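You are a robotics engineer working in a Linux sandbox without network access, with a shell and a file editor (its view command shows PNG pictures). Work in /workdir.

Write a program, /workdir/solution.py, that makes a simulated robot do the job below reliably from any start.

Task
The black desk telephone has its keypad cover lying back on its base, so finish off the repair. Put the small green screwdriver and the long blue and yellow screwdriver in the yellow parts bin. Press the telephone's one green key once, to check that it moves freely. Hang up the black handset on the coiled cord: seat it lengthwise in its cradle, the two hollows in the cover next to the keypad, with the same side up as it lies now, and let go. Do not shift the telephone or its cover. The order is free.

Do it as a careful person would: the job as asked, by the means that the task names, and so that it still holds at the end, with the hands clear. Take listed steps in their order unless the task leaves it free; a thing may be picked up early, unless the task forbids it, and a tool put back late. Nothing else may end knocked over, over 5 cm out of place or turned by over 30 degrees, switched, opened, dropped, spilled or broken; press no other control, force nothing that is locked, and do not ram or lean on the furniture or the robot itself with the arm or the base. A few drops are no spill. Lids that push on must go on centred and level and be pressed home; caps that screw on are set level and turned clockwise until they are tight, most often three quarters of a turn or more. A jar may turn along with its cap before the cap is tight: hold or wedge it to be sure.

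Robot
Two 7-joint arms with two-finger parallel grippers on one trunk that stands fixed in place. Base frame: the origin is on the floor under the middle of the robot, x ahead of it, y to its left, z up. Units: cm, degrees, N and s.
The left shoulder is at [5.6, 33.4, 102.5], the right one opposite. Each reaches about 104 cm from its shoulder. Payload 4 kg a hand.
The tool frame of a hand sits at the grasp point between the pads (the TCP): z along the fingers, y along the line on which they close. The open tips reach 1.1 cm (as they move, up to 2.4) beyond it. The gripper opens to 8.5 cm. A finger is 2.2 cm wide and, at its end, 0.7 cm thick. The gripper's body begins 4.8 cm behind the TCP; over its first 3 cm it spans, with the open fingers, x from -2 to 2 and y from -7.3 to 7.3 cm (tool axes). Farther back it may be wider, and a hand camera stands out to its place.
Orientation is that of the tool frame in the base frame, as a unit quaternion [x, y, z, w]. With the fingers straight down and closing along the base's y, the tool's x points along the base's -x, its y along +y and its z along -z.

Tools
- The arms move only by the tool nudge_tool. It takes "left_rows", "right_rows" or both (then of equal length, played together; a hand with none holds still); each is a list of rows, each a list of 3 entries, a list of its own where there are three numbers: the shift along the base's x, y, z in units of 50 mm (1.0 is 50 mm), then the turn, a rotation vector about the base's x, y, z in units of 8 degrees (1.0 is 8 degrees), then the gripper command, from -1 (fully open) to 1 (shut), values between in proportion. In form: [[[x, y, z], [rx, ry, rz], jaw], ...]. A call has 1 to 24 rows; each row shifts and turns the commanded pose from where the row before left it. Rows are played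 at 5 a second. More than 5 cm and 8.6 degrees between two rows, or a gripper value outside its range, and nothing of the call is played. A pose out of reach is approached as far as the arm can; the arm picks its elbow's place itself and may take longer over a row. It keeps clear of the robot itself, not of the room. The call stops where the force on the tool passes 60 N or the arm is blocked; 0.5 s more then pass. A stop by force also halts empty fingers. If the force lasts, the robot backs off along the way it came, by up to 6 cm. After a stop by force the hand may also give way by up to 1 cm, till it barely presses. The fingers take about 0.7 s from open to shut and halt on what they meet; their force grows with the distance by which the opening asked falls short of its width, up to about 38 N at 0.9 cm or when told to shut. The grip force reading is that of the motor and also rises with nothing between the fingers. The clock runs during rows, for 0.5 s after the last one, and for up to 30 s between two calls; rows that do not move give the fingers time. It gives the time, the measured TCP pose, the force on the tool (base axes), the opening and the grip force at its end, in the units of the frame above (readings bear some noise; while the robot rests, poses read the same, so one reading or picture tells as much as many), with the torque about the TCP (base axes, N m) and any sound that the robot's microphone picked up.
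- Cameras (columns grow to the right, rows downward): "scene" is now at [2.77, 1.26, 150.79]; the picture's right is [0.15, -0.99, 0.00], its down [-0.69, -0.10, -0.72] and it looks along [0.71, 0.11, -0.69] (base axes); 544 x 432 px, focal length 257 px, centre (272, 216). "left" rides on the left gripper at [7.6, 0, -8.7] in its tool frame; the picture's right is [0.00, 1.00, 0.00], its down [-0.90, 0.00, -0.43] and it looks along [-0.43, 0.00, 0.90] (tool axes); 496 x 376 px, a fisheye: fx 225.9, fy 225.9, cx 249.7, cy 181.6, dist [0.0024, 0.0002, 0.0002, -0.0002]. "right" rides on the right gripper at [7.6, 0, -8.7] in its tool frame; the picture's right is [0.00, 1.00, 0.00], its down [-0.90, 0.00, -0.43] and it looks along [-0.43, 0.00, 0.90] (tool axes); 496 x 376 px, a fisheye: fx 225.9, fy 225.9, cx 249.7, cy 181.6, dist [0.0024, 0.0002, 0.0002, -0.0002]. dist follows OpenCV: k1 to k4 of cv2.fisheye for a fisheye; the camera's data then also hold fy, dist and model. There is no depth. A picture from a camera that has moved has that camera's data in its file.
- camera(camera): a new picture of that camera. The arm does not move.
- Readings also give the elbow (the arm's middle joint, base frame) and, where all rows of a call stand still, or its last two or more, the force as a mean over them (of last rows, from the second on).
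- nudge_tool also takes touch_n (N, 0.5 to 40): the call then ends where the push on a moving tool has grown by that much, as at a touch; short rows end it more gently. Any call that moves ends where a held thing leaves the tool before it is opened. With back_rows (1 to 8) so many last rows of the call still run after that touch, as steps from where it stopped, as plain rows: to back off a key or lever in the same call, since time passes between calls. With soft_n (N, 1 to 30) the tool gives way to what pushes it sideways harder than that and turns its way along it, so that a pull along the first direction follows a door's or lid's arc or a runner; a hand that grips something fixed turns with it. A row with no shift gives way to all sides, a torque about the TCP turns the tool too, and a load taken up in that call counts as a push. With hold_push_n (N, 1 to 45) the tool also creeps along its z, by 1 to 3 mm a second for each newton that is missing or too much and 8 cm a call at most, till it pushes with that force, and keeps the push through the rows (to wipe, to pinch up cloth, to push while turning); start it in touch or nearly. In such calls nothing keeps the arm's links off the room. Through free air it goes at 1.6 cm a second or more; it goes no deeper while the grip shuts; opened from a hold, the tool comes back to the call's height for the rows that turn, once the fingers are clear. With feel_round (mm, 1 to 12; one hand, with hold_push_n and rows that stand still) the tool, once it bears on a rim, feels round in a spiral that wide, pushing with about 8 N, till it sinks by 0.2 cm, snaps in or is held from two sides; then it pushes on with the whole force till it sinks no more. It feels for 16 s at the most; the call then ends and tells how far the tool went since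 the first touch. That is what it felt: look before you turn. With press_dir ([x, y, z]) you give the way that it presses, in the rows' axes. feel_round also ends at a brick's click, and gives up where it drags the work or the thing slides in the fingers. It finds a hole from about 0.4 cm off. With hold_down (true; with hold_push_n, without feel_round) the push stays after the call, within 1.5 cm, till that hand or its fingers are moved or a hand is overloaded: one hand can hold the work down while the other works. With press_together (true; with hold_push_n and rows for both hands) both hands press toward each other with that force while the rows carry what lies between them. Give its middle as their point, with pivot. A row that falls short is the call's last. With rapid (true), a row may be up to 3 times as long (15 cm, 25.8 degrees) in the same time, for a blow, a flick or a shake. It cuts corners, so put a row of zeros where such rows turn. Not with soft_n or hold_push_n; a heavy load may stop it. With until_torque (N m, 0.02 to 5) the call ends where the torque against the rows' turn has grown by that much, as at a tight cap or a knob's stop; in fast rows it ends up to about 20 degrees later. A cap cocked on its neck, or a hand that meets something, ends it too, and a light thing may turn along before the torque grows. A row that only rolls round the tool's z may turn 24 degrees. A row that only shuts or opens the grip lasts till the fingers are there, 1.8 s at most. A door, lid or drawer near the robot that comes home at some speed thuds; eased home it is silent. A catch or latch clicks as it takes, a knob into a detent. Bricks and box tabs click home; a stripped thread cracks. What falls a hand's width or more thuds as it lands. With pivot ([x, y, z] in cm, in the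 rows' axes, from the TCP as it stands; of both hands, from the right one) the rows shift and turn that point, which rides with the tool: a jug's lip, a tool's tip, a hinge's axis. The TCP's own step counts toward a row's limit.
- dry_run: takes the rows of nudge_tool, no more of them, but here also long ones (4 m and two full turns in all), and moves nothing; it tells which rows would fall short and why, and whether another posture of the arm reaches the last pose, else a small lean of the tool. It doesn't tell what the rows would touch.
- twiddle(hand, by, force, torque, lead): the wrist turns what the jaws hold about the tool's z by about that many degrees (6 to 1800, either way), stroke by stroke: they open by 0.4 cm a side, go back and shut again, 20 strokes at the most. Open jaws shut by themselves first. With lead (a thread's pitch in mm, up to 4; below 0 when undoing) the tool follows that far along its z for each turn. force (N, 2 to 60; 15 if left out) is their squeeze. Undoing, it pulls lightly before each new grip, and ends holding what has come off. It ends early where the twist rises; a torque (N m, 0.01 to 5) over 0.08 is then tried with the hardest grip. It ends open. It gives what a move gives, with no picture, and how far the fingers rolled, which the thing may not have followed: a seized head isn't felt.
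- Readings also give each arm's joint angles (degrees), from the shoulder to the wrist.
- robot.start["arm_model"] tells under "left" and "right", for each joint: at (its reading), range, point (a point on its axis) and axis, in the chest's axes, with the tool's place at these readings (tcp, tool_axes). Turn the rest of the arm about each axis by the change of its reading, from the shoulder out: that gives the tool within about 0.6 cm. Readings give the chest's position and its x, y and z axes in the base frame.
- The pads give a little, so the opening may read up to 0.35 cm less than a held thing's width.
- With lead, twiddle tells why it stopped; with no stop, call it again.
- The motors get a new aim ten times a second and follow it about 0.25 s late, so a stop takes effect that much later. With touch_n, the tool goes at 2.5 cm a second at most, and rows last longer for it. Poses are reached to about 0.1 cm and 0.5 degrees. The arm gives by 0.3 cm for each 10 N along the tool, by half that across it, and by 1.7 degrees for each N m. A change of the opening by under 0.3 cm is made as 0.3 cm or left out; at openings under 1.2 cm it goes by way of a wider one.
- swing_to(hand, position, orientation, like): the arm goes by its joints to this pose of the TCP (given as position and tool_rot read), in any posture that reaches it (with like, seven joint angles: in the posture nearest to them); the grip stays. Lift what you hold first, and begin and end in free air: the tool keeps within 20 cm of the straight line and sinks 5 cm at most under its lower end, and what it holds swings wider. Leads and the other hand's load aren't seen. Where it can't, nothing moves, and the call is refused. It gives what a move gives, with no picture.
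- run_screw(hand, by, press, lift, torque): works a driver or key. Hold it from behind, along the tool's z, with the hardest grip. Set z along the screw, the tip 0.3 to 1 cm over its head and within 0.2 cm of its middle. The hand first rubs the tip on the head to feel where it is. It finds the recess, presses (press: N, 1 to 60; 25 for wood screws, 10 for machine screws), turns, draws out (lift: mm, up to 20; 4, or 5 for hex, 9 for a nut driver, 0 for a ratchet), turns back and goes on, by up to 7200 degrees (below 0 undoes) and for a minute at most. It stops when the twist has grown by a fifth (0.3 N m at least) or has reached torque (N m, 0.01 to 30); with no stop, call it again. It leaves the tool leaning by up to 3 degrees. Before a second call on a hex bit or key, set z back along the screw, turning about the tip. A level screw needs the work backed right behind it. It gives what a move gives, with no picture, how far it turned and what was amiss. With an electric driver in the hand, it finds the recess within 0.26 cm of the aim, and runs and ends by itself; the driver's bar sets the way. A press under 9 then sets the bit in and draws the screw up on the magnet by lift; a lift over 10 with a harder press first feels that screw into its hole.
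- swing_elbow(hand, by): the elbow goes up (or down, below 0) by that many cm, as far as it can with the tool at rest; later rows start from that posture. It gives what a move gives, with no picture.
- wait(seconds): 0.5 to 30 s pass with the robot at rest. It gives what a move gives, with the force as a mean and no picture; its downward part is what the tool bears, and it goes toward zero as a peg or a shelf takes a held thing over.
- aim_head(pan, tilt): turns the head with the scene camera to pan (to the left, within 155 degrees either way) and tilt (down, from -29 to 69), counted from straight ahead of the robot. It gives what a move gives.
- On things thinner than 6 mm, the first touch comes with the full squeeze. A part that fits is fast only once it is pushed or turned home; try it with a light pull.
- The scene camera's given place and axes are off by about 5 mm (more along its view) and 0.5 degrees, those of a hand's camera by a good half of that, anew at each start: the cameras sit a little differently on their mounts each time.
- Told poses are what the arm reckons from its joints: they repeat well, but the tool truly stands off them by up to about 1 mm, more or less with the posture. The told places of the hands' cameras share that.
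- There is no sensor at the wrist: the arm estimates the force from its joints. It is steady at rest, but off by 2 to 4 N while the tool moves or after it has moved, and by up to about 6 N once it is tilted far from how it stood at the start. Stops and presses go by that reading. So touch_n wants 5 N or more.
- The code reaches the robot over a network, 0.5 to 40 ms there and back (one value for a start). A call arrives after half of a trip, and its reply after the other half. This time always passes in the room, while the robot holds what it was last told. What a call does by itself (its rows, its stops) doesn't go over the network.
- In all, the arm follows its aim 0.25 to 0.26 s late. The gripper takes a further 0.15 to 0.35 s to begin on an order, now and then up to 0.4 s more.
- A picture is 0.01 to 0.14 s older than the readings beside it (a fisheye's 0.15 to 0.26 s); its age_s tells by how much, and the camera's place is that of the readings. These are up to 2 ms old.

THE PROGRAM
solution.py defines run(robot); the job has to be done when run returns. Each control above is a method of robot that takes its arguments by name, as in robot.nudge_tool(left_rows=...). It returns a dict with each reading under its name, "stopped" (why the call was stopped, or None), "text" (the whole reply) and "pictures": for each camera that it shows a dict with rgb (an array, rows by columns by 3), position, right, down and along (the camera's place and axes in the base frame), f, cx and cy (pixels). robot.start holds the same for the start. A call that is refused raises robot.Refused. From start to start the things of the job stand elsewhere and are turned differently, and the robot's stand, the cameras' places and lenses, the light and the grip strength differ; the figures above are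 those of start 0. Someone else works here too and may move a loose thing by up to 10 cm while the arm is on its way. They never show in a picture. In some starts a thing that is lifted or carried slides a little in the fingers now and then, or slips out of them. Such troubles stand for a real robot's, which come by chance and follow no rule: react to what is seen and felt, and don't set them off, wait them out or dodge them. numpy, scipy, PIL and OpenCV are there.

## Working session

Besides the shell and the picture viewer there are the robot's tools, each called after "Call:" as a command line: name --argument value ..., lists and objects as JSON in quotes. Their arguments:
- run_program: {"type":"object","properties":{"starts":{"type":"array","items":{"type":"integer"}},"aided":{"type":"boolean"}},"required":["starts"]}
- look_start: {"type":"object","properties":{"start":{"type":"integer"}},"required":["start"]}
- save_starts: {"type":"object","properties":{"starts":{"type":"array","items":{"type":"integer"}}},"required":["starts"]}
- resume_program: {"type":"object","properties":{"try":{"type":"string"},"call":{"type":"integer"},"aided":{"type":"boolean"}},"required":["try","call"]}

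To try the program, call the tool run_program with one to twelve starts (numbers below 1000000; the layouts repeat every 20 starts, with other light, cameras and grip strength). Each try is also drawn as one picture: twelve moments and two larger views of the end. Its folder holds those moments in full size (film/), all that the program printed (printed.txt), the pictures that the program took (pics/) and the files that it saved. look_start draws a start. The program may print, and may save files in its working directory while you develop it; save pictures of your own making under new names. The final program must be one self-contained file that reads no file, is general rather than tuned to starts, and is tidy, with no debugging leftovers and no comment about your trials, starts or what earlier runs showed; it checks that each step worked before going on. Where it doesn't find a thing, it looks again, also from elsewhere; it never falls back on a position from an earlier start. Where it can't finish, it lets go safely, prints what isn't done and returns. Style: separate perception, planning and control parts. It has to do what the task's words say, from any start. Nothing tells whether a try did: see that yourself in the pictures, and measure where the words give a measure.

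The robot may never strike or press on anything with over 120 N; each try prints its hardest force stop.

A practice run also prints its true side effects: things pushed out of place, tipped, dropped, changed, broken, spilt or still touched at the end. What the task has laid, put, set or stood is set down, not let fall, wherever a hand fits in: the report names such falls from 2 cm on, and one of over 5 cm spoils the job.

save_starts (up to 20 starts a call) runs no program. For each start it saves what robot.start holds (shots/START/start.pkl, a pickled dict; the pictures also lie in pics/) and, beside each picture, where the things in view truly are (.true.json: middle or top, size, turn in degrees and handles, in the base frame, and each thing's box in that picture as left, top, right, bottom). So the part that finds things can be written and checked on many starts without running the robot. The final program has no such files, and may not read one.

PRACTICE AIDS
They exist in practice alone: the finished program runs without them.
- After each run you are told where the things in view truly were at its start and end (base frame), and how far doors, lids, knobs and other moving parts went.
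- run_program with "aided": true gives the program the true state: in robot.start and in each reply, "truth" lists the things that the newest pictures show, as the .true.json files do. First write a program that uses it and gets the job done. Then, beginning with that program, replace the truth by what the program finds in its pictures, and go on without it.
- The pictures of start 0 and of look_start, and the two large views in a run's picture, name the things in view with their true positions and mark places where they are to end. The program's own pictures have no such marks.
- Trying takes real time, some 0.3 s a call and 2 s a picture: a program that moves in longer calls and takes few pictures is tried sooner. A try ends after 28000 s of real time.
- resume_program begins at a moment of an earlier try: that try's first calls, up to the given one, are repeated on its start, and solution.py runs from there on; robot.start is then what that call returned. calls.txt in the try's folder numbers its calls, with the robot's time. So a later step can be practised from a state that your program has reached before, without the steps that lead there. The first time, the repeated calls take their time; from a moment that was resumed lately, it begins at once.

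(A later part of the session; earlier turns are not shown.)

```bash
cd /workdir; cat src/d_planning.py
```

```text
# ======================================================================================
# Planning: pure geometry, from the poses of things to poses of the hands
# ======================================================================================

APPROACH = 8.0  # from this height a hand goes straight down onto the table
OVER_RIM = BIN.HEIGHT + 1.3  # and from this one into the bin
SWING_LEVEL = TABLE + 19.0  # empty hands travel above this
RELEASE_GAP = 1.6
DEEPEST_BITE = 1.5


def penalty(margin, wanted, least=0.0):
    """0 for an ample margin, rising to 1 at the least one and infinite below that."""
    return np.where(margin < least, np.inf, np.clip((wanted - margin) / (wanted - least), 0, None) ** 2)


def lowest(poses, points):
    return (poses[..., 2, :3] @ points.T).min(-1) + poses[..., 2, 3]


class Reach:
    """An arm's postures with the elbow at its highest."""
    UPPER_ARM, FOREARM, HAND, LONGEST = 42.08, 31.43, 30.95, 72.8

    def __init__(self, side, shoulder):
        self.side, self.shoulder = side, np.asarray(shoulder, float)

    def solve(self, tool):
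        """The joint angles as for a right arm, and the distance from shoulder to wrist."""
        wrist = origin(tool) - self.HAND * tool[..., :3, 2] - self.shoulder
        distance = norm(wrist, axis=-1)
        azimuth = np.degrees(np.arctan2(wrist[..., 1], wrist[..., 0]))
        bend = np.arccos(np.clip((distance ** 2 - self.UPPER_ARM ** 2 - self.FOREARM ** 2)
                                 / (2 * self.UPPER_ARM * self.FOREARM), -1, 1))
        lift = np.arccos(wrist[..., 2] / distance) - np.arctan2(
            self.FOREARM * np.sin(bend), self.UPPER_ARM + self.FOREARM * np.cos(bend))
        rest = turn("y", -np.degrees(lift + bend)) @ turn("z", -azimuth) @ tool @ turn("z", 180.0)
        wrist_angles = (-np.arctan2(rest[..., 1, 2], rest[..., 0, 2]), np.arccos(np.clip(rest[..., 2, 2], -1, 1)),
                        -np.arctan2(rest[..., 2, 1], -rest[..., 2, 0]))
        return np.degrees(np.stack([np.radians(azimuth), lift, 0 * lift, bend, *wrist_angles], -1)), distance

    def joints(self, tool):
        sign = 1 if self.side == "right" else -1
        return self.solve(tool)[0] * (sign, 1, sign, 1, sign, 1, sign)

    def strain(self, tool):
        """How near the poses are to the arm's limits; infinite beyond them."""
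        joints, distance = self.solve(tool)
        inward = joints[..., 0] * (1 if self.side == "right" else -1)
        return (penalty(self.LONGEST - distance, 2.0) + penalty(distance - 35.0, 5.0) + penalty(58.0 - inward, 8.0)
                + penalty(113.0 - joints[..., 5], 6.0) + penalty(joints[..., 5] - 20.0, 15.0)
                + penalty(100.0 - np.abs(joints[..., 4]), 20.0) + penalty(166.0 - np.abs(joints[..., 6]), 15.0))

    def strain_from_above(self, tool, height=APPROACH):
        return np.maximum(self.strain(tool), self.strain(shift(z=height) @ tool))

    def outward(self, point):
        return np.degrees(np.arctan2(point[1] - self.shoulder[1], point[0] - self.shoulder[0]))

    def raised(self, tool, level=SWING_LEVEL, points=hand_points(WIDE_OPEN)):
        """The pose above a tool pose at which the points clear a level, leaning as the reach calls for."""
        leans = np.arange(-20.0, 41.0, 2.0)
        frame = shift(*origin(tool)) @ turn("z", self.outward(origin(tool)))
        options = frame @ turn("y", -leans) @ inv(frame) @ tool
        options = shift(z=np.maximum(level - lowest(options, points), 0)) @ options
        excess = np.maximum(self.solve(options)[1] - self.LONGEST, 0)
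        return options[np.argmin(np.minimum(self.strain(options), 8.0) + excess + np.abs(leans) / 20)]

    def tilt_and_spin(self, tool):
        """An orientation as a tilt from the vertical and a spin that counts the wrist's winding."""
        across = np.cross((0, 0, -1), tool[:3, 2])
        tilt = across / max(norm(across), 1e-9) * np.arccos(np.clip(-tool[2, 2], -1, 1))
        spin = heading(Rotation.from_rotvec(-tilt).as_matrix() @ tool[:3, :3])
        wound = self.solve(tool)[0][[0, 4, 6]].sum()
        return np.r_[np.degrees(tilt), wound + wrapped(spin - wound)]

    def path(self, start, goal, step):
        """Poses on a straight line, eased at both ends and turning the way the wrist can go."""
        a, b = (np.r_[origin(pose), self.tilt_and_spin(pose)] for pose in (start, goal))
        if apart(start, goal)[1] < 20:
            b[6] = a[6] + wrapped(b[6] - a[6])
        strides = max(norm(b[:3] - a[:3]) / step, (norm(b[3:6] - a[3:6]) + abs(b[6] - a[6])) / 7.0)
        shares = np.linspace(0, 1, int(1.3 * strides) + 2)
        shares -= 0.3 * np.sin(2 * np.pi * shares) / (2 * np.pi)
        return np.array([twist(v[:6]) @ tool_pose((0, 0, 0), v[6]) for v in a + np.outer(shares, b - a)])


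class Obstacles:
    """What stands on the table: the known things as boxes, and the clutter; of the bin, it may be the inside."""

    def __init__(self, scene, *left_out, inside_bin=False):
        self.firm, self.light = [], []
        for solid, pose in scene.poses.items():
            for low, high in () if solid in left_out else BIN.walls if solid is BIN and inside_bin else solid.boxes:
                box = (inv(pose @ shift(*np.add(low, high) / 2)), np.subtract(high, low) / 2)
                (self.light if isinstance(solid, Screwdriver) else self.firm).append(box)
        self.clutter = scene.clutter

    def gap(self, points, boxes=None):
        """The least distance to the boxes, for each set of points."""
        least = np.full(points.shape[:-2], np.inf)
        for frame, size in self.firm + self.light if boxes is None else boxes:
            beyond = np.abs(mapped(frame, points)) - size
            distance = norm(np.maximum(beyond, 0), axis=-1) + np.minimum(beyond.max(-1), 0)
            least = np.minimum(least, distance.min(-1))
        return least

    def cost(self, points):
        """Infinite where the points touch a firm thing; a screwdriver or the clutter may be brushed at a price.

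        That price grows with the height, for a tall thing is easily tipped.
        """
        price = np.interp(points[..., 2] - TABLE, (1.5, 3.0), (0.15, 1.5))
        return (2 * penalty(self.gap(points, self.firm), 1.0, 0.1) + 4 * penalty(self.gap(points, self.light), 1.0, -1.5)
                + (price * penalty(self.clutter.gap(points), 1.2)).sum(-1))


# ---- looking and pressing ----


def plan_view(reaches, parked, target, obstacles, distance=30.0, swivel=0.0):
    """A hand and a pose, above the swing level, from which its camera looks steeply down at a point."""
    best = (np.inf, None, None)
    around, lean, roll = combinations(np.arange(-90, 91, 15), np.arange(10, 71, 5), np.arange(-30, 31, 10))
    for reach in reaches:
        cameras = tool_pose(target, reach.outward(target) + around, lean, roll) @ CAMERA_MOUNT
        cameras[:, :3, 3] = target - distance * cameras[:, :3, 2]
        tools = cameras @ inv(CAMERA_MOUNT)
        tools[:, 2, 3] += np.maximum(SWING_LEVEL - lowest(tools, hand_points(WIDE_OPEN)), 0)
        sight_lines = np.linspace(target + (0, 0, 1), origin(tools @ CAMERA_MOUNT), 12, axis=1)
        slant = np.degrees(np.arccos(np.clip(-cameras[:, 2, 2], -1, 1)))
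        cost = (reach.strain(tools) + (slant / 25) ** 2 + np.abs(around - swivel) / 45 + np.abs(roll) / 100
                + np.clip(3.0 - obstacles.gap(sight_lines), 0, 6) + 0.6 * (reach.side in parked))
        if cost.min() < best[0]:
            best = (cost.min(), reach.side, tools[np.argmin(cost)])
    return best[1:]


def plan_search(scene, solid):
    """Spots to look at for a thing: where it was last seen, then from there outward over the bench."""
    fixed = [origin(scene.poses[thing])[:2] for thing in (PHONE, BIN) if thing in scene.poses]
    middle = np.mean(fixed, 0) if fixed else np.array(WORK_AREA[:2])
    spots = [middle + offset for offset in itertools.product((0, 17, -17), repeat=2)]
    if solid in scene.poses:
        last = middle_of(solid, scene.poses[solid])[:2]
        spots = [last] + sorted(spots, key=lambda spot: norm(spot - last))
    return [np.r_[spot, TABLE] for spot in spots]


def plan_press(phone, reaches, obstacles):
    """A hand and its pose, in the green key's frame, with one corner of the shut fingertips on that key."""
    yaw, lean, roll = combinations(np.arange(0, 360, 15), (20, -20), (20, -20))
    tools = tool_pose((0, 0, 0), yaw, lean, roll)
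    tips = np.stack(combinations(np.linspace(-1.1, 1.1, 15), np.linspace(-0.75, 0.75, 11), finger_reach(0)), -1)
    tips = mapped(tools, tips)
    corner = tips[np.arange(len(tools)), tips[..., 2].argmin(1)]
    tools, tips = shift(*-corner.T) @ tools, tips - corner[:, None]

    # The rest of the fingertips must stay above the cover and well above the other keys.
    keys = PHONE.KEYS - (*PHONE.KEYS[0, :2], 0, 0)
    beyond = (np.abs(tips[..., None, :2] - keys[:, :2]) - keys[:, 2:] / 2).max(-1)
    over_cover = np.where(beyond[..., 0] > 0, tips[..., 2], np.inf).min(1)
    over_keys = np.where(beyond[..., 1:].min(-1) < 0.3, tips[..., 2], np.inf).min(1)
    cost = penalty(over_cover, 0.35, 0.1) + 2 * penalty(over_keys, 2.5 * PHONE.KEY_TRAVEL, PHONE.KEY_TRAVEL)

    placed = phone @ PHONE.GREEN_KEY @ tools
    cost += obstacles.cost(mapped(placed, hand_points(0.0)))
    costs = np.array([cost + reach.strain_from_above(placed) + reach.solve(placed)[1] / 100 for reach in reaches])
    hand, best = np.unravel_index(np.argmin(costs), costs.shape)
    return (reaches[hand].side, tools[best]) if np.isfinite(costs.min()) else (None, None)


# ---- taking ----


def lowered(tools, opening, floor, most):
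    """The poses moved along the fingers till the hand meets the floor at this opening, but no further than most."""
    room = (lowest(tools, hand_points(opening)) - floor) / -tools[..., 2, 2]
    return tools @ shift(z=np.minimum(room, most))


def entering(tools, width, opening, floor):
    """The poses at which fingers at this opening come as far down as they can of what they will when shut."""
    return lowered(tools, opening, floor, finger_reach(width) - finger_reach(opening))


def higher_pad(tools, opening):
    """How far down the higher of the two pads comes."""
    corners = mapped(tools, mirrored(finger_outline(opening)[:1]))[..., 2]
    return np.maximum(corners[..., :2].min(-1), corners[..., 2:].min(-1))


@dataclass
class Grasp:
    """A way to take a thing; hold is the thing's pose in the tool's frame once the fingers are shut on width."""
    side: str
    tool: np.ndarray
    opening: float
    width: float
    floor: float
    hold: np.ndarray
    style: tuple
    cost: float

    def entering(self, opening):
        return entering(self.tool, self.width, opening, self.floor)


# Pairs of how far the hand stands off the thing's middle, and the gap at the nearer pad.
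PLAIN_FIT = [(0.0, 0.7)]
WIDE_FITS = [(0.0, 1.3), (0.0, 0.8)]
TIGHT_FITS = PLAIN_FIT + [(0.0, 0.4)] + [(off * sign, 0.45) for off in (0.6, 1.2, 1.8, 2.4, 3.0) for sign in (1, -1)]


def plan_grasps(shape, pose, reaches, obstacles, fits, rolls=(0, 4, -4, 8, -8, 14, -14), rise=APPROACH):
    """The best grasp of each style (hand, place on the thing, camera's side, lean)."""
    best, floor = {}, origin(pose)[2] - shape.rest_height
    flip, lean, roll = combinations((0, 180), np.arange(-42, 43, 6), rolls)
    along = turn("z", heading(pose))
    tilted = along @ turn("x", roll) @ turn("z", flip) @ tool_pose((0, 0, 0), 0, lean)
    for (grip, width), (off, slack) in itertools.product(shape.grips.items(), fits):
        opening = width + 2 * (abs(off) + slack)
        if opening > WIDE_OPEN:
            continue
        pushed = shift(*(off * along[:3, 1])) @ pose
        spot = origin(pushed @ shift(grip))
        tips_on_spot = shift(*spot) @ tilted @ shift(z=-finger_reach(width))
        tools = lowered(tips_on_spot, width + 0.6, floor, DEEPEST_BITE)
        entries = entering(tools, width, opening, floor)
        bite = (inv(tips_on_spot) @ tools)[:, 2, 3] + 0.6 * np.abs(np.tan(np.radians(lean)))
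        cost = (3 * penalty(bite, 1.2, 0.1) + penalty(spot[2] - higher_pad(entries, opening), 0.2, -0.4)
                + 0.27 * abs(grip - next(iter(shape.grips))) / shape.width + 0.4 * (lean / 30) ** 2 + 0.1 * (roll / 10) ** 2
                + 5 * penalty(width, 1.5) + 0.4 * abs(off) + (fits[0][1] - slack))
        strains = [reach.strain_from_above(tools, rise) for reach in reaches]
        usable = np.isfinite(cost + np.min(strains, 0))
        cost[usable] += obstacles.cost(mapped(entries[usable], hand_points(opening)))
        for reach, strain in zip(reaches, strains):
            for k in np.flatnonzero(np.isfinite(cost + strain)):
                style = (reach.side, grip, int(flip[k]), int(lean[k]))
                if style not in best or cost[k] + strain[k] < best[style].cost:
                    best[style] = Grasp(reach.side, tools[k], opening, width, floor, inv(tools[k]) @ pushed,
                                        style, cost[k] + strain[k])
    return list(best.values())


def plan_taking(scene, shape, reaches):
    """The grasps for a thing where it lies now."""
    pose = scene.poses[shape]
    if scene.in_bin(shape):
        walls = Obstacles(scene, shape, inside_bin=True)
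        return plan_grasps(shape, pose, reaches, walls, TIGHT_FITS[:6], np.arange(-24, 25, 2), OVER_RIM)
    return plan_grasps(shape, pose, reaches, Obstacles(scene, shape), WIDE_FITS if shape is HANDSET else TIGHT_FITS)


def choose_grasp(grasps, onward_cost):
    """The grasp that is cheapest together with what follows it, and that total."""
    best, least = None, np.inf
    for grasp in sorted(grasps, key=lambda grasp: grasp.cost):
        if grasp.cost < least and (total := grasp.cost + onward_cost(grasp)) < least:
            best, least = grasp, total
    return best, least


# ---- carrying and laying down ----


def plan_carry(reach, start, goal, points, obstacles):
    """The lowest way from start to goal on which the points of hand and load pass over everything."""
    for level in TABLE + np.arange(Clutter.HEIGHT + 1.0, OVER_RIM + 3.0, 0.5):
        ends = [pose if lowest(pose, points) > level else reach.raised(pose, level, points) for pose in (start, goal)]
        poses = reach.path(*ends, 2.5)
        poses[:, 2, 3] += np.maximum(level - lowest(poses, points), 0)
        if obstacles.gap(mapped(poses, points)).min() > 1.0:
            break
    return poses


def laid_down(shape, grasp, yaw, roll, floor):
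    """Poses of a held screwdriver and of the tool, as low over a floor as the opening hand allows, and costs."""
    upright = grasp.hold @ turn("x", np.degrees(np.arctan2(grasp.hold[2, 1], -grasp.hold[2, 2])))
    things = shape.lying(0, 0, yaw, floor) @ turn("x", roll)
    tools = things @ inv(upright)
    hand = np.vstack([hand_points(grasp.width), hand_points(grasp.width + RELEASE_GAP)])
    drop = np.maximum(floor + 0.15 - lowest(tools, hand), 0.1)
    return shift(z=drop) @ things, shift(z=drop) @ tools, penalty(1.3 - drop, 1.1) + 0.2 * (roll / 20) ** 2


@dataclass
class Placement:
    """Where the tool lets go of a thing, where that then lies, and from where the tool comes down."""
    cost: float = np.inf
    tool: np.ndarray = None
    thing: np.ndarray = None
    above: np.ndarray = None


def plan_into_bin(scene, shape, grasp, reach, near=None):
    """The best placement in the bin, clear of its walls and, as far as may be, of the other screwdriver."""
    bin_pose, other = scene.poses[BIN], GREEN if shape is BLUE else BLUE
    yaw, roll = combinations(np.arange(0, 360, 4), np.arange(-30, 31, 5))
    things, tools, cost = laid_down(shape, grasp, yaw, roll, BIN.FLOOR)
    rod, hand = shape.rod, hand_points(grasp.width + RELEASE_GAP)
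    radius = np.r_[rod[:, 3], np.zeros(len(hand))]
    x, y, z = np.moveaxis(np.concatenate([mapped(things, rod[:, :3]), mapped(tools, hand)], 1), -1, 0)

    # The range of shifts in the bin's frame that keep the screwdriver and the hand off the walls.
    inside, wall = z < OVER_RIM, BIN.INNER_X + 0.02 * z - radius
    left, right = np.where(inside, -wall - x, -np.inf).max(1), np.where(inside, wall - x, np.inf).min(1)
    behind_front = inside & ((z < BIN.FRONT_HEIGHT + 1.0) | (np.abs(x + (left + right)[:, None] / 2) > 4.0))
    front = np.where(behind_front, radius - BIN.INNER_Y - y, -np.inf).max(1)
    back = np.where(inside, np.where(radius > 0, BIN.INNER_Y - radius, BIN.LEDGE_Y) - y, np.inf).min(1)
    spare_x, spare_y = np.minimum((right - left) / 2, 1.2), np.minimum((back - front) / 2, 1.2)
    cost = cost + 3 * penalty(spare_x, 1.0, 0.2) + 3 * penalty(spare_y, 0.9, 0.2)

    k, share_x, share_y = combinations(np.flatnonzero(np.isfinite(cost)), (0, 0.5, 1), (0, 0.5, 1))
    if not len(k):
        return Placement()
    spots = shift((left + spare_x)[k] + share_x * (right - left - 2 * spare_x)[k],
                  (front + spare_y)[k] + share_y * (back - front - 2 * spare_y)[k])
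    things, tools = bin_pose @ spots @ things[k], bin_pose @ spots @ tools[k]
    cost = cost[k] + reach.strain_from_above(tools, OVER_RIM)
    if scene.in_bin(other):
        fingertips = mirrored(finger_outline(grasp.width + RELEASE_GAP)[1:2])
        low = np.concatenate([mapped(things, rod[:, :3]), mapped(tools, fingertips)], 1)
        centres, radii = mapped(scene.poses[other], other.rod[:, :3]), other.rod[:, 3]
        gaps = norm(low[:, :, None, :2] - centres[:, :2], axis=-1).min(1) - radii
        cost += (3 * (0.3 + radii) * penalty(gaps, 1.8, -1.5)).max(1)
    elif shape is GREEN:
        # The long screwdriver will need the middle of the bin.
        off_middle = norm((mapped(things, rod[:, :3]) - origin(bin_pose))[..., :2], axis=-1) - rod[:, 3]
        cost += 1.5 * penalty(off_middle.min(1), 4.5, -1.0)
    if near is not None:
        cost += 0.03 * norm(origin(tools) - origin(near), axis=1) + 0.6 * rotation_of(inv(near) @ tools).magnitude()
    best = np.argmin(cost)

    # On its way in, the screwdriver has to pass the ledge of the back wall.
    overhang = (mapped(inv(bin_pose) @ things[best], rod[:, :3])[:, 1] + rod[:, 3]).max() - BIN.LEDGE_Y
    sidestep = shift(*(-max(overhang + 0.7, 0.0) * bin_pose[:3, 1]))
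    return Placement(cost[best], tools[best], things[best], sidestep @ shift(z=OVER_RIM) @ tools[best])


def plan_onto_table(scene, shape, grasp, reach, onward_cost):
    """The best placement on the bare table near the bin, counting what it costs to go on from there."""
    obstacles, anchor = Obstacles(scene), origin(scene.poses[BIN]) * (1, 1, 0)
    yaw, roll = combinations(np.arange(0, 360, 15), (0, 10, -10, 20, -20))
    things, tools, cost = laid_down(shape, grasp, yaw, roll, TABLE)
    spots = plane_grid(shift(*anchor[:2]), 36.0, 2.0).reshape(-1, 3)
    spots = spots[(scene.clutter.room(spots) > 1.0) & scene.over_table(spots)]
    spot, k = combinations(np.arange(len(spots)), np.flatnonzero(np.isfinite(cost)))
    things, tools = shift(*spots[spot].T) @ things[k], shift(*spots[spot].T) @ tools[k]
    handles, shafts = mapped(things, shape.body[::4, :3]), mapped(things, shape.shaft[::4, :3])
    cost = (cost[k] + reach.strain_from_above(tools) + 0.02 * norm(spots[spot] - anchor, axis=1)
            + penalty((scene.clutter.room(handles) * scene.over_table(handles)).min(1), 4.0, 2.0)
            + penalty(scene.clutter.room(shafts).min(1), 1.5, 0.2))
    best = Placement()
    for way in np.unique(yaw):
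        options = np.flatnonzero((yaw[k] == way) & np.isfinite(cost))
        if not len(options):
            continue
        points = np.concatenate([mapped(things[options], shape.edges),
                                 mapped(tools[options], hand_points(grasp.width + RELEASE_GAP))], 1)
        totals = cost[options] + obstacles.cost(points) + 2 * penalty(obstacles.gap(points), 3.0, 1.0)
        option, total = options[np.argmin(totals)], totals.min()
        lying = shape.lying(*origin(things[option])[:2], way)
        if total < best.cost and (total := total + onward_cost(lying)) < best.cost:
            best = Placement(total, tools[option], lying, shift(z=APPROACH) @ tools[option])
    return best


def plan_onto_cradle(grasp, reach, phone, obstacles):
    """The handset's placement; turning it the long way round would draw its cord over the keys."""
    thing = phone @ PHONE.CRADLE
    tool = thing @ inv(grasp.hold)
    spin = reach.tilt_and_spin(tool)[3] - reach.tilt_and_spin(grasp.tool)[3]
    hand = mapped(tool, hand_points(grasp.width + RELEASE_GAP))
    cost = reach.strain_from_above(tool) + obstacles.cost(hand) + 10.0 * (abs(spin) > 190.0)
    return Placement(cost, tool, thing, shift(z=APPROACH) @ tool)
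```

```bash
cd /workdir; cat src/e_control.py; cat dev/hooks.py
```

```text
# ======================================================================================
# Control: the moves of the arms
# ======================================================================================

TOUCH = 10.0


class Setback(Exception):
    """A step did not work out."""


class Arm:
    """One arm; aim is the pose that it was last told, from which its next rows count."""

    def __init__(self, robot, side, readings):
        self.robot, self.side, self.readings = robot, side, readings
        joints = readings["arm_model"][side]["point"]
        shoulder = np.array([*joints[0][:2], joints[1][2]]) @ readings["chest axes"] + readings["chest position"]
        self.reach = Reach(side, shoulder)
        self.home = tool_pose(shoulder + (20.0, -7.0 * np.sign(shoulder[1]), 15.5), 0.0)
        self.aim, self.jaw = self.pose, -1.0
        self.mount_error, self.calibrated = np.eye(4), False
        self.clicks = 0

    def read(self, name):
        return np.array(self.readings[f"{self.side}_{name}"])

    @property
    def pose(self):
        return rigid(self.read("position"), Rotation.from_quat(self.read("tool_rot")))

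    @property
    def width(self):
        return float(self.read("grip_width"))

    @property
    def parked(self):
        return within(self.pose, self.home, 2.0, 2.0)

    def call(self, control, **arguments):
        """Runs a control and keeps its readings; returns why it was stopped, if it was."""
        try:
            self.readings.update(getattr(self.robot, control)(**arguments))
        except self.robot.Refused as refusal:
            raise Setback(f"the {self.side} arm refused a move: {refusal}") from refusal
        self.clicks += self.readings["text"].count("click")
        return self.readings["stopped"]

    def look(self):
        self.call("wait", seconds=0.5)
        view = View(self.robot.camera(camera=self.side)["pictures"][self.side], self.mount_error)
        return view.without([mapped(self.pose, piece) for piece in hand_pieces(self.width)])

    def play(self, rows, **options):
        return self.call("nudge_tool", **{f"{self.side}_rows": rows}, **options)

    def follow(self, poses, **options):
        """Plays the rows from the aim through these poses; returns whether they all ran."""
        rows = [[list((origin(b) - origin(a)) / 5.0), list(rotation_of(b @ inv(a)).as_rotvec(degrees=True) / 8.0),
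                 self.jaw] for a, b in zip([self.aim, *poses], poses)]
        ran = not any(self.play(rows[first:first + 24], **options) for first in range(0, len(rows), 24))
        self.aim = poses[-1] if ran else self.pose
        if "left the tool" in (self.readings["stopped"] or ""):
            raise Setback("it slipped out of the fingers")
        return ran

    def reaches(self, poses, **options):
        """Follows the poses; returns whether the tool arrived at the last."""
        if not self.follow(poses, **options):
            return False
        if not within(self.pose, self.aim, 0.5, 2.5):
            self.call("wait", seconds=1.0)
        arrived = within(self.pose, self.aim, 0.8, 3.0)
        if not arrived:
            self.aim = self.pose
        return arrived

    def travel(self, poses):
        """Follows the poses through free air, keeping the elbow up."""
        for first in range(0, len(poses), 18):
            if not self.reaches(poses[first:first + 18]):
                raise Setback(f"the {self.side} arm did not get through: {self.readings['stopped'] or 'out of reach'}")
            if len(poses) > 9 and abs(self.read("joint angles")[2]) > 20.0:
                self.call("swing_elbow", hand=self.side, by=15.0)

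    def glide(self, goal, step=2.5):
        if not within(self.aim, goal, 0.02, 0.1):
            self.travel(self.reach.path(self.aim, goal, step)[1:])

    def head_for(self, goal, step, **options):
        """Goes straight toward a goal as far as it can; returns whether it arrived."""
        return within(self.aim, goal, 0.02, 0.1) or self.reaches(self.reach.path(self.aim, goal, step)[1:], **options)

    def feel_toward(self, goal):
        """Moves slowly, ending at a touch; returns how far the goal is still off."""
        self.head_for(goal, 0.5, touch_n=TOUCH)
        return apart(self.pose, goal)[0]

    def press(self, pose, direction, depths, most):
        """Steps to depths along a direction, up to a push of most newtons or just past a click; returns the latter."""
        clicks, resting = self.clicks, self.read("wrist_force")
        for depth in depths:
            clicked = self.clicks > clicks
            ran = self.follow([shift(*(depth * direction)) @ pose] * 3)
            if clicked or not ran or (resting - self.read("wrist_force")) @ direction > most:
                break
        return self.clicks > clicks

    def swing(self, goal):
        """Takes the empty hand through free air to a pose, into the posture with the elbow high."""
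        stopped = self.call("swing_to", hand=self.side, position=list(origin(goal)),
                            orientation=list(rotation_of(goal).as_quat()), like=list(self.reach.joints(goal)))
        self.aim = self.pose
        if stopped:
            raise Setback(f"the {self.side} arm was stopped: {stopped}")

    def set_opening(self, opening):
        jaw = float(np.clip(1.0 - 2.0 * opening / WIDE_OPEN, -1.0, 1.0))
        if jaw != self.jaw:
            self.jaw = jaw
            self.play([[[0, 0, 0], [0, 0, 0], jaw]] * 3)

    def withdraw(self):
        """Takes the empty hand straight up as far as it reaches, on to the swing level, and opens it there."""
        rises = np.arange(SWING_LEVEL - lowest(self.aim, hand_points(WIDE_OPEN)), 0.5, -1.0)
        if len(rises):
            possible = np.isfinite(self.reach.strain(shift(z=rises) @ self.aim)) | (rises < APPROACH)
            self.head_for(shift(z=rises[possible][0]) @ self.aim, 1.5)
            if not self.head_for(self.reach.raised(self.aim), 3.5):
                self.draw_in()
        self.set_opening(WIDE_OPEN)

    def draw_in(self):
        """Takes the hand straight back to its place by the shoulder, without turning it."""
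        self.head_for(rigid(origin(self.home), rotation_of(self.aim)), 3.5)

    def park(self):
        if not self.parked:
            self.withdraw()
            self.swing(self.home)


@dataclass
class Load:
    """A thing in a hand."""
    arm: Arm
    shape: Shape
    grasp: Grasp

    @property
    def pose(self):
        return self.arm.pose @ self.grasp.hold

    @property
    def points(self):
        return np.vstack([hand_points(self.grasp.width), mapped(self.grasp.hold, self.shape.edges)])

    @property
    def gripped(self):
        return self.arm.width > 0.4 * self.grasp.width




# ---- development logging (not part of the final file) ----
import time as _time, traceback as _tb, functools as _ft
_depth = [0]
_log = []
def _p(*a):
    if not _log: _log.append(open("log.txt", "w"))
    print("  " * _depth[0] + " ".join(str(x) for x in a), file=_log[0], flush=True)
def _ps(p):
    if p is None: return "None"
    return "(%.2f %.2f %.2f|yaw %.1f pitch %.1f)" % (*origin(p), heading(p), -np.degrees(np.arcsin(np.clip(p[2, 0], -1, 1))))
def _fmt(x):
    if isinstance(x, np.ndarray) and x.shape == (4, 4): return _ps(x)
    if isinstance(x, np.ndarray): return str(np.round(x, 1).tolist()) if x.size < 8 else "array%s" % (x.shape,)
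    if isinstance(x, Grasp): return "Grasp%s open %.1f cost %.2f tool %s" % (x.style, x.opening, x.cost, _ps(x.tool))
    if isinstance(x, Placement): return "Placement(%.2f tool %s thing %s)" % (x.cost, _ps(x.tool), _ps(x.thing))
    if hasattr(x, "name"): return x.name
    if isinstance(x, Arm): return x.side
    if isinstance(x, tuple): return "(" + ", ".join(_fmt(y) for y in x) + ")"
    if isinstance(x, (float, np.floating)): return "%.2f" % x
    if isinstance(x, (bool, np.bool_, int, str, type(None))): return str(x)
    return type(x).__name__
def _trace(cls, name):
    f = getattr(cls, name)
    @_ft.wraps(f)
    def g(self, *a, **k):
        _p(">", name, *[_fmt(x) for x in a]); _depth[0] += 1
        try:
            r = f(self, *a, **k)
        except Setback as e:
            _depth[0] -= 1; _p("! %s: %s" % (name, e)); raise
        _depth[0] -= 1
        if r is not None: _p("<", name, _fmt(r))
        return r
    setattr(cls, name, g)
for _n, _f in list(vars(Job).items()):
    if callable(_f) and _n not in ("__init__", "stowed", "grasps", "into_bin", "onto_cradle", "open_steps", "attempt", "work", "require", "bring", "look_at"):
        _trace(Job, _n)
_trace(Arm, "press"); _trace(Arm, "feel_toward")
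_locate = Scene.locate
def _loc(self, view, solid, *a, **k):
    r = _locate(self, view, solid, *a, **k)
    _p("  locate", solid.name, _ps(self.poses[solid]) if r else None); return r
Scene.locate = _loc
_mk = Scene.measure_keypad
def _mkp(self, side, view):
    r = _mk(self, side, view)
    if r: _p("  phone", _ps(self.poses[PHONE]), "keys", len(self.sightings[-1][2]), {s: np.round(np.r_[origin(m), rotation_of(m).as_rotvec(degrees=True)], 2).tolist() for s, m in r.items()})
    return r
Scene.measure_keypad = _mkp
_lib = Scene.look_into_bin
def _libp(self, view):
    r = _lib(self, view); _p("  in bin", [s.name for s in r]); return r
Scene.look_into_bin = _libp
def _wrap_fn(name, show):
    f = globals()[name]
    def g(*a, **k):
        t = _time.process_time(); r = f(*a, **k); _p("  %s [%.1fs]" % (name, _time.process_time() - t), show(r, a)); return r
    globals()[name] = g
_wrap_fn("fit_held", lambda r, a: "told %s fitted %s rel %s fit %.2f" % (_ps(a[2]), _ps(r[0]), _ps(inv(a[2]) @ r[0]), r[1]))
_wrap_fn("plan_onto_table", lambda r, a: _fmt(r))
_lower = Job.into_bin
def _ib(self, shape, grasp, near=None):
    r = _lower(self, shape, grasp, near)
    if self.load is not None and grasp is self.load.grasp: _p("  into_bin", _fmt(r))
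    return r
Job.into_bin = _ib

class _Spy:
    def __init__(self, robot):
        self._r, self._n, self._pic = robot, 0, 0
        self.start, self.Refused = robot.start, robot.Refused
    def __getattr__(self, name):
        f = getattr(self._r, name)
        def g(**k):
            self._n += 1
            r = f(**k)
            side = k.get("hand") or ("left" if "left_rows" in k else "right" if "right_rows" in k else None)
            s = "#%d %s" % (self._n, name)
            if name == "camera": s += " " + k["camera"]
            if side:
                rows = k.get(side + "_rows")
                s += " %s t=%.0f" % (side[0].upper(), r["clock"]) + (" rows %d" % len(rows) if rows else "")
                s += " at %s F %s w %.2f" % (np.round(r[side + "_position"], 2).tolist(), np.round(r[side + "_wrist_force"], 1).tolist(), r[side + "_grip_width"])
                s += " j3 %.0f" % r[side + "_joint angles"][2]
            if r.get("stopped"): s += " STOPPED " + str(r["stopped"])[11:75]
            heard = [l for l in r.get("text", "").splitlines() if "heard" in l]
            if heard: s += " " + " ".join(heard)
            if side and r[side + "_grip_width"] < 5 and r.get("truth"):
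                tool = rigid(r[side + "_position"], Rotation.from_quat(r[side + "_tool_rot"]))
                for t in r["truth"]:
                    if t["name"] in ("blue screwdriver", "green screwdriver", "telephone handset") and norm(np.subtract(t["centre"], origin(tool))) < 12:
                        s += " | %s %s span %.1f" % (t["name"][:5], np.round(mapped(inv(tool), [t["centre"]])[0], 1).tolist(), np.ptp(t["foot_top_z"]))
            if name != "wait" or heard: _p(s)
            return r
        return g

_run = run
def run(robot):
    t = _time.process_time()
    try:
        _run(_Spy(robot))
    except Exception:
        print(_tb.format_exc())
    print("cpu %.0f s" % (_time.process_time() - t))
```

```bash
cd /workdir; cat src/f_job.py
```

```text
# ======================================================================================
# The job
# ======================================================================================

ROUNDS = 3
TRIES = 4
HANDOVER_COST = 3.0  # of laying a screwdriver down on its way to the bin and taking it anew


class Job:
    def __init__(self, robot):
        self.robot, readings = robot, dict(robot.start)
        self.arms = {side: Arm(robot, side, readings) for side in ("left", "right")}
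        self.reaches = [arm.reach for arm in self.arms.values()]
        self.scene = Scene()
        self.load = None
        self.failed_grasps = []
        self.laid_in_bin, self.seen_in_bin = set(), set()
        self.key_pressed = self.hung_up = False

    # ---- looking ----

    def bring(self, side, pose):
        """Swings one hand to a pose above the bench, with the other one parked."""
        for arm in self.arms.values():
            if arm.side != side:
                arm.park()
        arm = self.arms[side]
        arm.withdraw()
        if not within(arm.pose, pose, 1.0, 1.0):
            arm.swing(pose)
        return arm

    def look_at(self, target, solid, reaches=None, **wishes):
        """Points a hand's camera at a spot, past all but the thing looked for; returns the arm and its picture."""
        parked = [arm.side for arm in self.arms.values() if arm.parked]
        obstacles = Obstacles(self.scene, solid, inside_bin=self.scene.over_bin(target))
        side, pose = plan_view(reaches or self.reaches, parked, target, obstacles, **wishes)
        if side is None:
            raise Setback("no hand can look there")
        arm = self.bring(side, pose)
        return arm, arm.look()

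    def survey(self):
        """Gets the arms out of the head camera's way, finds the large things with it and readies the hands' cameras."""
        for arm in self.arms.values():
            arm.draw_in()
            arm.park()
        pan, tilt = self.robot.start["head pan, tilt"]
        for aside in (0, 20, -20):
            if aside:
                self.arms["left"].call("aim_head", pan=pan + aside, tilt=tilt)
            view = View(self.robot.camera(camera="scene")["pictures"]["scene"])
            if all([solid in self.scene.poses or self.scene.locate(view, solid) for solid in (PHONE, BIN, HANDSET)]):
                break
        self.require(PHONE)
        for arm in self.arms.values():
            self.calibrate(arm)

    def find(self, solid):
        """Has a hand's camera look at a thing from close by, searching the bench if need be."""
        for spot in plan_search(self.scene, solid):
            for _ in range(2):
                try:
                    _, view = self.look_at(spot, solid)
                except Setback:
                    break
                shows = self.scene.locate(view, solid)
                self.scene.take_in(view, solid)
                if not shows:
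                    break
                looked_at, spot = spot, plan_search(self.scene, solid)[0]
                if norm(spot - looked_at) < 8.0:
                    return
        raise Setback(f"the {solid.name} is not to be seen")

    def require(self, *solids):
        for solid in solids:
            if solid not in self.scene.poses:
                self.find(solid)

    def measure_keypad(self, arm, view):
        mount_errors = self.scene.measure_keypad(arm.side, view)
        for side, mount_error in (mount_errors or {}).items():
            self.arms[side].mount_error = mount_error
        return mount_errors is not None

    def calibrate(self, arm):
        """Looks at the keypad from several sides, which tells how the hand's camera sits on its mount."""
        if arm.calibrated:
            return
        views = []
        for swivel, distance in ((-60.0, 25.0), (60.0, 25.0), (0.0, 36.0)):
            keypad = origin(self.scene.poses[PHONE] @ PHONE.KEYPAD)
            views.append(self.look_at(keypad, PHONE, [arm.reach], distance=distance, swivel=swivel)[1])
            arm.calibrated |= self.measure_keypad(arm, views[-1])
        self.scene.map_clutter(*(view.remounted(arm.mount_error) for view in views))

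    # ---- taking and carrying ----

    def grasps(self, shape):
        grasps = plan_taking(self.scene, shape, self.reaches)
        for grasp in grasps:
            grasp.cost += 0.5 * sum(within(grasp.tool, failed, 0.7, 10.0) for failed in self.failed_grasps)
        return grasps

    def refine(self, arm, shape, grasp):
        """The same style of grasp by a new picture, or None if the thing is no longer there."""
        before, view = self.scene.poses[shape], arm.look()
        if not self.scene.locate(view, shape) or not within(self.scene.poses[shape], before, 2.5, 15.0):
            return None
        self.scene.locate(view, BIN)
        self.scene.map_clutter(view)
        return min((new for new in self.grasps(shape) if new.style[:3] == grasp.style[:3]),
                   key=lambda new: new.cost + abs(new.style[3] - grasp.style[3]), default=None)

    def hover_over(self, shape, onward_cost):
        """Brings a hand straight above a thing; returns the grasp, or None if it has to be planned anew."""
        self.find(shape)
        grasp, _ = choose_grasp(self.grasps(shape), onward_cost)
        if grasp is None:
            raise Setback(f"no hand can take the {shape.name} where it lies")
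        arm = self.arms[grasp.side]
        self.calibrate(arm)
        self.bring(arm.side, arm.reach.raised(grasp.tool))
        for _ in range(2):
            if (grasp := self.refine(arm, shape, grasp)) is None:
                return None
            arm.set_opening(grasp.opening)
            arm.glide(shift(z=OVER_RIM if self.scene.in_bin(shape) else APPROACH) @ grasp.tool)
        return grasp

    def close_on(self, shape, grasp):
        """Goes down around a thing and shuts the fingers; returns whether they hold it."""
        arm, expected = self.arms[grasp.side], self.scene.poses[shape]
        if arm.feel_toward(grasp.entering(grasp.opening)) > 0.45:
            self.failed_grasps.append(grasp.tool)
            return False
        seen, fit = refit_lying(arm.look(), shape, expected)
        if fit < 0.45 or apart(seen, expected)[0] > 1.3:
            self.failed_grasps.append(grasp.tool)
            return False
        for opening in np.arange(grasp.opening - 1.2, grasp.width + 1.4, -1.2):
            arm.glide(min(arm.aim, grasp.entering(opening), key=lambda pose: -origin(pose)[2]))
            arm.set_opening(opening)
            arm.glide(grasp.entering(opening))
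        arm.glide(grasp.tool)
        arm.set_opening(0.0)
        if abs(arm.width - grasp.width) < min(0.5, 0.6 * grasp.width):
            return True
        self.failed_grasps.append(grasp.tool)
        arm.set_opening(grasp.opening)
        return False

    def pick_up(self, shape, onward_cost):
        for _ in range(TRIES):
            grasp = self.hover_over(shape, onward_cost)
            if grasp is not None and self.close_on(shape, grasp):
                break
        else:
            raise Setback(f"the fingers did not get hold of the {shape.name}")
        arm, lift = self.arms[grasp.side], 3.0 if self.scene.in_bin(shape) else APPROACH
        self.load = Load(arm, shape, grasp)
        del self.scene.poses[shape]
        arm.glide(shift(z=lift) @ grasp.tool, 1.5)
        self.look_at_load()

    def look_at_load(self):
        """Sees how the thing now sits in the fingers; returns the picture without it."""
        load = self.load
        view = load.arm.look()
        behind = self.scene.pieces(PHONE) if load.shape is HANDSET else []
        pose, fit = fit_held(view.without(behind), load.shape, load.pose, load.grasp.style[1])
        if not load.gripped or fit < 0.25:
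            raise Setback(f"the {load.shape.name} is not in the fingers as it was taken")
        if fit > 0.55:
            load.grasp.hold = inv(load.arm.pose) @ pose
        return view.without(pieces_of(load.shape, load.pose))

    def carry(self, goal):
        arm = self.load.arm
        poses = plan_carry(arm.reach, arm.aim, goal, self.load.points, Obstacles(self.scene))
        arm.glide(poses[0], 2.0)
        arm.travel(poses[1:])
        arm.glide(goal, 2.0)

    def let_go(self):
        load, self.load = self.load, None
        self.scene.lay(load.shape, load.pose)
        load.arm.set_opening(load.grasp.width + RELEASE_GAP)
        load.arm.withdraw()

    def lay_on_table(self, tool):
        self.carry(shift(z=APPROACH) @ tool)
        self.load.arm.feel_toward(tool)
        self.let_go()

    def recover(self):
        """After a setback: a thing still in the hand goes back to where it was taken, and the hands go up."""
        if (load := self.load) is not None:
            load.arm.call("wait", seconds=1.0)
            self.failed_grasps.append(load.grasp.tool)
            with contextlib.suppress(Setback):
                if load.gripped:
                    self.lay_on_table(load.grasp.tool)
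            with contextlib.suppress(Setback):
                if self.load is not None and load.gripped:
                    load.arm.feel_toward(shift(z=TABLE - lowest(load.arm.aim, load.points)) @ load.arm.aim)
            if self.load is not None:
                self.let_go()
        for arm in self.arms.values():
            arm.withdraw()

    # ---- the key ----

    def press_key(self):
        self.require(PHONE)
        side, on_key = plan_press(self.scene.poses[PHONE], self.reaches, Obstacles(self.scene, PHONE))
        if side is None:
            raise Setback("the green key is out of reach")
        arm = self.arms[side]
        self.calibrate(arm)

        def over_key(height):
            return self.scene.poses[PHONE] @ PHONE.GREEN_KEY @ shift(z=height) @ on_key

        self.bring(side, arm.reach.raised(over_key(0.0)))
        arm.glide(over_key(5.0))
        if not (arm.calibrated and self.measure_keypad(arm, arm.look())):
            raise Setback("the keypad does not show from close by")
        arm.set_opening(0.0)
        arm.glide(over_key(0.6), 1.5)
        inward = origin(over_key(-1.0)) - origin(over_key(0.0))
        self.key_pressed = arm.press(over_key(0.0), inward, np.arange(-0.15, 1.0, 0.15), 8.0)
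        arm.withdraw()
        if not self.key_pressed:
            raise Setback("the green key did not click")

    # ---- the screwdrivers ----

    def into_bin(self, shape, grasp, near=None):
        return plan_into_bin(self.scene, shape, grasp, self.arms[grasp.side].reach, near)

    def lower_into_bin(self, dearest):
        """Returns whether the screwdriver was laid in the bin; if not, it is still in the hand."""
        load, arm = self.load, self.load.arm
        plan = self.into_bin(load.shape, load.grasp)
        if plan.cost > dearest:
            return False
        self.carry(plan.above)
        for attempt in range(TRIES):
            if not self.scene.locate(self.look_at_load(), BIN):
                return False
            before, plan = plan, self.into_bin(load.shape, load.grasp, plan.tool)
            if plan.cost > dearest + 1.5:
                return False
            self.carry(plan.above)
            if not within(plan.tool, before.tool, 3.0, 15.0):
                continue
            past_ledge = shift(z=APPROACH - OVER_RIM) @ plan.above
            if (all(arm.feel_toward(pose) < 0.5 for pose in (past_ledge, shift(z=APPROACH) @ plan.tool))
                    and arm.feel_toward(plan.tool) < 1.4 + 0.5 * attempt):
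                self.let_go()
                return True
            arm.glide(shift(z=max(origin(past_ledge)[2] - origin(arm.aim)[2], 0.0)) @ arm.aim, 1.0)
            arm.glide(past_ledge, 1.0)
            arm.glide(plan.above, 1.0)
        return False

    def hand_over(self):
        """Lays the screwdriver on the table in such a way that a new grasp gets it into the bin."""
        load, obstacles, costs = self.load, Obstacles(self.scene), {}

        def to_bin(grasp):
            if grasp.style not in costs:
                costs[grasp.style] = self.into_bin(load.shape, grasp).cost
            return costs[grasp.style]

        def onward_cost(lying):
            return choose_grasp(plan_grasps(load.shape, lying, self.reaches, obstacles, PLAIN_FIT), to_bin)[1]

        plan = plan_onto_table(self.scene, load.shape, load.grasp, load.arm.reach, onward_cost)
        if plan.tool is None:
            raise Setback(f"there is no room to lay the {load.shape.name} down")
        self.lay_on_table(plan.tool)

    def lay_anew(self, shape):
        """Takes up a screwdriver that has dropped into the bin and lays it down properly."""
        self.pick_up(shape, lambda grasp: 0.0)
        self.load.arm.feel_toward(self.load.grasp.tool)
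        self.let_go()

    def check_bin(self):
        for _ in range(2):
            _, view = self.look_at(origin(self.scene.poses[BIN]), BIN, distance=36.0)
            if self.scene.locate(view, BIN):
                self.scene.take_in(view, BIN)
                self.seen_in_bin = self.scene.look_into_bin(view)
                self.laid_in_bin &= self.seen_in_bin
                return
            self.find(BIN)
        raise Setback("the inside of the bin is not to be seen")

    def stowed(self, shape):
        return shape in self.laid_in_bin & self.seen_in_bin

    def stow(self, shape):
        self.require(PHONE, BIN)
        for dearest in HANDOVER_COST + np.arange(TRIES + 1):
            self.check_bin()
            if self.stowed(shape):
                return
            if shape in self.seen_in_bin:
                self.lay_anew(shape)
            else:
                self.pick_up(shape, lambda grasp, most=dearest: min(self.into_bin(shape, grasp).cost, most))
                if not self.lower_into_bin(dearest + 0.5):
                    self.hand_over()
                    continue
            self.laid_in_bin.add(shape)
        raise Setback(f"the {shape.name} does not go into the bin")

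    # ---- the handset ----

    def onto_cradle(self, grasp):
        reach = self.arms[grasp.side].reach
        return plan_onto_cradle(grasp, reach, self.scene.poses[PHONE], Obstacles(self.scene, HANDSET))

    def seat_handset(self, tool):
        """Sets the handset down and loosens the grip; if the hook is not down then, it is gripped again."""
        arm, clicks = self.load.arm, self.load.arm.clicks
        if arm.feel_toward(shift(z=2.0) @ tool) > 0.3:
            return False
        arm.press(tool, np.array((0.0, 0.0, -1.0)), np.arange(-1.6, 1.3, 0.2), 6.0)
        if arm.clicks == clicks and origin(arm.pose)[2] > origin(tool)[2] + 1.2:
            return False
        arm.set_opening(self.load.grasp.width + RELEASE_GAP)
        hook_down = (arm.clicks - clicks) % 2 == 1
        if not hook_down:
            arm.set_opening(0.0)
        return hook_down

    def hang_up(self):
        self.require(PHONE)
        self.pick_up(HANDSET, lambda grasp: self.onto_cradle(grasp).cost)
        load, arm = self.load, self.load.arm
        for _ in range(TRIES):
            # Beside the telephone the handset stands out against the table, and the keypad shows.
            beside = shift(*(-11.0 * self.scene.poses[PHONE][:3, 0]))
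            self.carry(beside @ self.onto_cradle(load.grasp).above)
            self.measure_keypad(arm, self.look_at_load())
            plan = self.onto_cradle(load.grasp)
            self.carry(plan.above)
            if self.seat_handset(plan.tool):
                self.let_go()
                self.scene.poses[HANDSET] = plan.thing
                return self.check_cradle()
            arm.glide(plan.above, 1.5)
        raise Setback("the handset did not settle on the hook")

    def check_cradle(self):
        for swivel in (0.0, 45.0, -45.0):
            keypad = origin(self.scene.poses[PHONE] @ PHONE.KEYPAD)
            _, view = self.look_at(keypad, PHONE, distance=28.0, swivel=swivel)
            if shows_hung_up(view, self.scene.poses[PHONE]):
                self.hung_up = True
                return
        raise Setback("the handset does not show in the cradle")

    # ---- all of it ----

    def open_steps(self):
        steps = (("press the green key", self.key_pressed, self.press_key),
                 ("put the green screwdriver in the bin", self.stowed(GREEN), lambda: self.stow(GREEN)),
                 ("put the blue screwdriver in the bin", self.stowed(BLUE), lambda: self.stow(BLUE)),
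                 ("hang up the handset", self.hung_up, self.hang_up))
        return {name: step for name, done, step in steps if not done}

    def attempt(self, name, step):
        """Returns whether a step ran through; after a setback the hands are empty and clear again."""
        try:
            step()
            return True
        except Setback as setback:
            print(f"Could not {name}: {setback}")
            with contextlib.suppress(Setback):
                self.recover()
            return False

    def work(self):
        self.attempt("survey the bench", self.survey)
        for _ in range(ROUNDS):
            for name, step in self.open_steps().items():
                any(self.attempt(name, step) for _ in range(3))
        for arm in self.arms.values():
            self.attempt("park an arm", arm.park)
        print("Not done: " + "; ".join(self.open_steps()) if self.open_steps() else "Done.")


def run(robot):
    Job(robot).work()
```

```bash
cd /workdir; ls runs/022_start37 runs/022_start37/pics | head -60; cat runs/022_start37/printed.txt; cat dev/k8.py; cat dev/mont.py; cat dev/log.sh dev/brief.sh; tail -30 runs/022_start37/calls.txt | cut -c1-200
```

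```text
runs/022_start37:
calls.txt
film
film.png
pics
printed.txt
solution.py

runs/022_start37/pics:
194_left.json
194_left.png
196_scene.json
196_scene.png
198_left.json
198_left.png
200_scene.json
200_scene.png
202_left.json
202_left.png
204_scene.json
204_scene.png
206_left.json
206_left.png
208_scene.json
208_scene.png
210_left.json
210_left.png
212_scene.json
212_scene.png
214_left.json
214_left.png
216_scene.json
216_scene.png
218_left.json
218_left.png
[0.  0.  0.  0.  0.  0.  0.  0.  0.  0.  0.  0.  0.  0.  0.  0.  0.  0.
 0.  0.  0.  0.  0.  0.  0.  0.  0.  0.  0.  0.  0.  0.  0.  0.  0.  0.
 0.1 0.1 0.2 0.2 0.3 0.4 0.4 0.5 0.6 0.6 0.7 0.8 0.8 0.9]
from k5 import *
def hang_calls(run):
    L=open('/workdir/runs/'+run+'/log.txt').read().splitlines(); out=[]; last=None
    for k,l in enumerate(L):
        if m:=re.search(r'#(\d+) camera',l): last=int(m.group(1))
        if '> seat_handset' in l: out.append(last)
        if '> check_cradle' in l: out.append(int(re.search(r'#(\d+) camera','\n'.join(L[k:])).group(1)))
    return out
def topdown(run,c,z=1.0,half=24,cell=0.13):
    i=int(run.split('start')[1]); v=load(pic(run,c)); g=plane_grid(layout(i)[1]@shift(-10,-2,z),half,cell)
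    im=(255*(v.sample(v.raw,g)/255.)**0.7).astype(np.uint8)[::-1].copy(); cv2.putText(im,run[-7:]+' '+str(c),(5,20),0,0.6,(255,0,0),2); return im
if __name__=='__main__':
    ims=[]
    for run in sys.argv[1:]:
        cs=hang_calls(run); ims+=[topdown(run,cs[0]),topdown(run,cs[-1])]
    montage(ims,6)
import sys
from PIL import Image, ImageDraw
out=sys.argv[1]; cols=int(sys.argv[2]); sc=float(sys.argv[3]); fs=sys.argv[4:]
ims=[Image.open(f).convert('RGB') for f in fs]
w=int(max(i.width for i in ims)*sc); h=int(max(i.height for i in ims)*sc)
rows=(len(ims)+cols-1)//cols
m=Image.new('RGB',(w*cols,h*rows))
for k,i in enumerate(ims):
    j=i.resize((int(i.width*sc),int(i.height*sc)),Image.LANCZOS)
    ImageDraw.Draw(j).text((3,3),'/'.join(fs[k].split('/')[-3:]),fill=(255,255,0))
    m.paste(j,((k%cols)*w,(k//cols)*h))
m.save(out)
#!/bin/bash
# log.sh run [from to width]: the log without routine lines
f=/workdir/runs/$1/log.txt; [ -f $f ] || f=$(ls /workdir/runs/$1/*/log.txt 2>/dev/null | head -1); [ -f "$f" ] || f=/workdir/runs/$1/printed.txt
grep -v "locate .* None\|< feel\|> feel\|< look_at\|> look_at\|< measure\|> measure\|> refine\|> calibrate\|> close_on\|> hover\|> let_go\|camera [lr]" $f | sed 's/^ *//; s/nudge_tool/nt/; s/ screwdriver//g' | cut -c1-${4:-170} | sed -n "${2:-1},${3:-400}p"
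#!/bin/bash
# brief.sh RUNPREFIX: grasps, setbacks and detours of each start of a run
for d in /workdir/runs/$1_start*; do echo "== $(basename $d) $(grep -c . $d/log.txt) lines: $(grep -h 'hover_over Grasp' $d/log.txt | sed "s/.*Grasp//; s/ tool.*//; s/'//g; s/ //g; s/open/o/; s/cost/ c/" | tr '\n' ' ')"; grep -n "! \|> lay_anew\|close_on False\|hover_over$\|STOPPED\|fit 0\.[0-7]\|fit -" $d/log.txt | sed 's/: */: /' | cut -c1-${2:-150}; done
155 372.6 s camera
156 373.8 s nudge_tool
157 376.1 s nudge_tool
158 378.0 s nudge_tool
159 379.0 s wait
160 379.0 s camera
161 381.6 s nudge_tool
162 381.6 s camera
163 382.6 s wait
164 382.6 s camera
165 385.0 s nudge_tool
166 385.0 s camera
167 386.1 s wait
168 386.1 s camera
169 388.4 s nudge_tool
170 388.5 s camera
171 389.5 s wait
172 389.5 s camera
173 391.9 s nudge_tool
174 391.9 s camera
175 392.9 s wait
176 393.0 s camera
177 395.3 s nudge_tool
178 395.4 s camera
179 396.4 s wait
180 396.4 s camera
181 398.0 s nudge_tool
182 398.0 s camera
183 399.1 s wait
184 399.1 s camera
```

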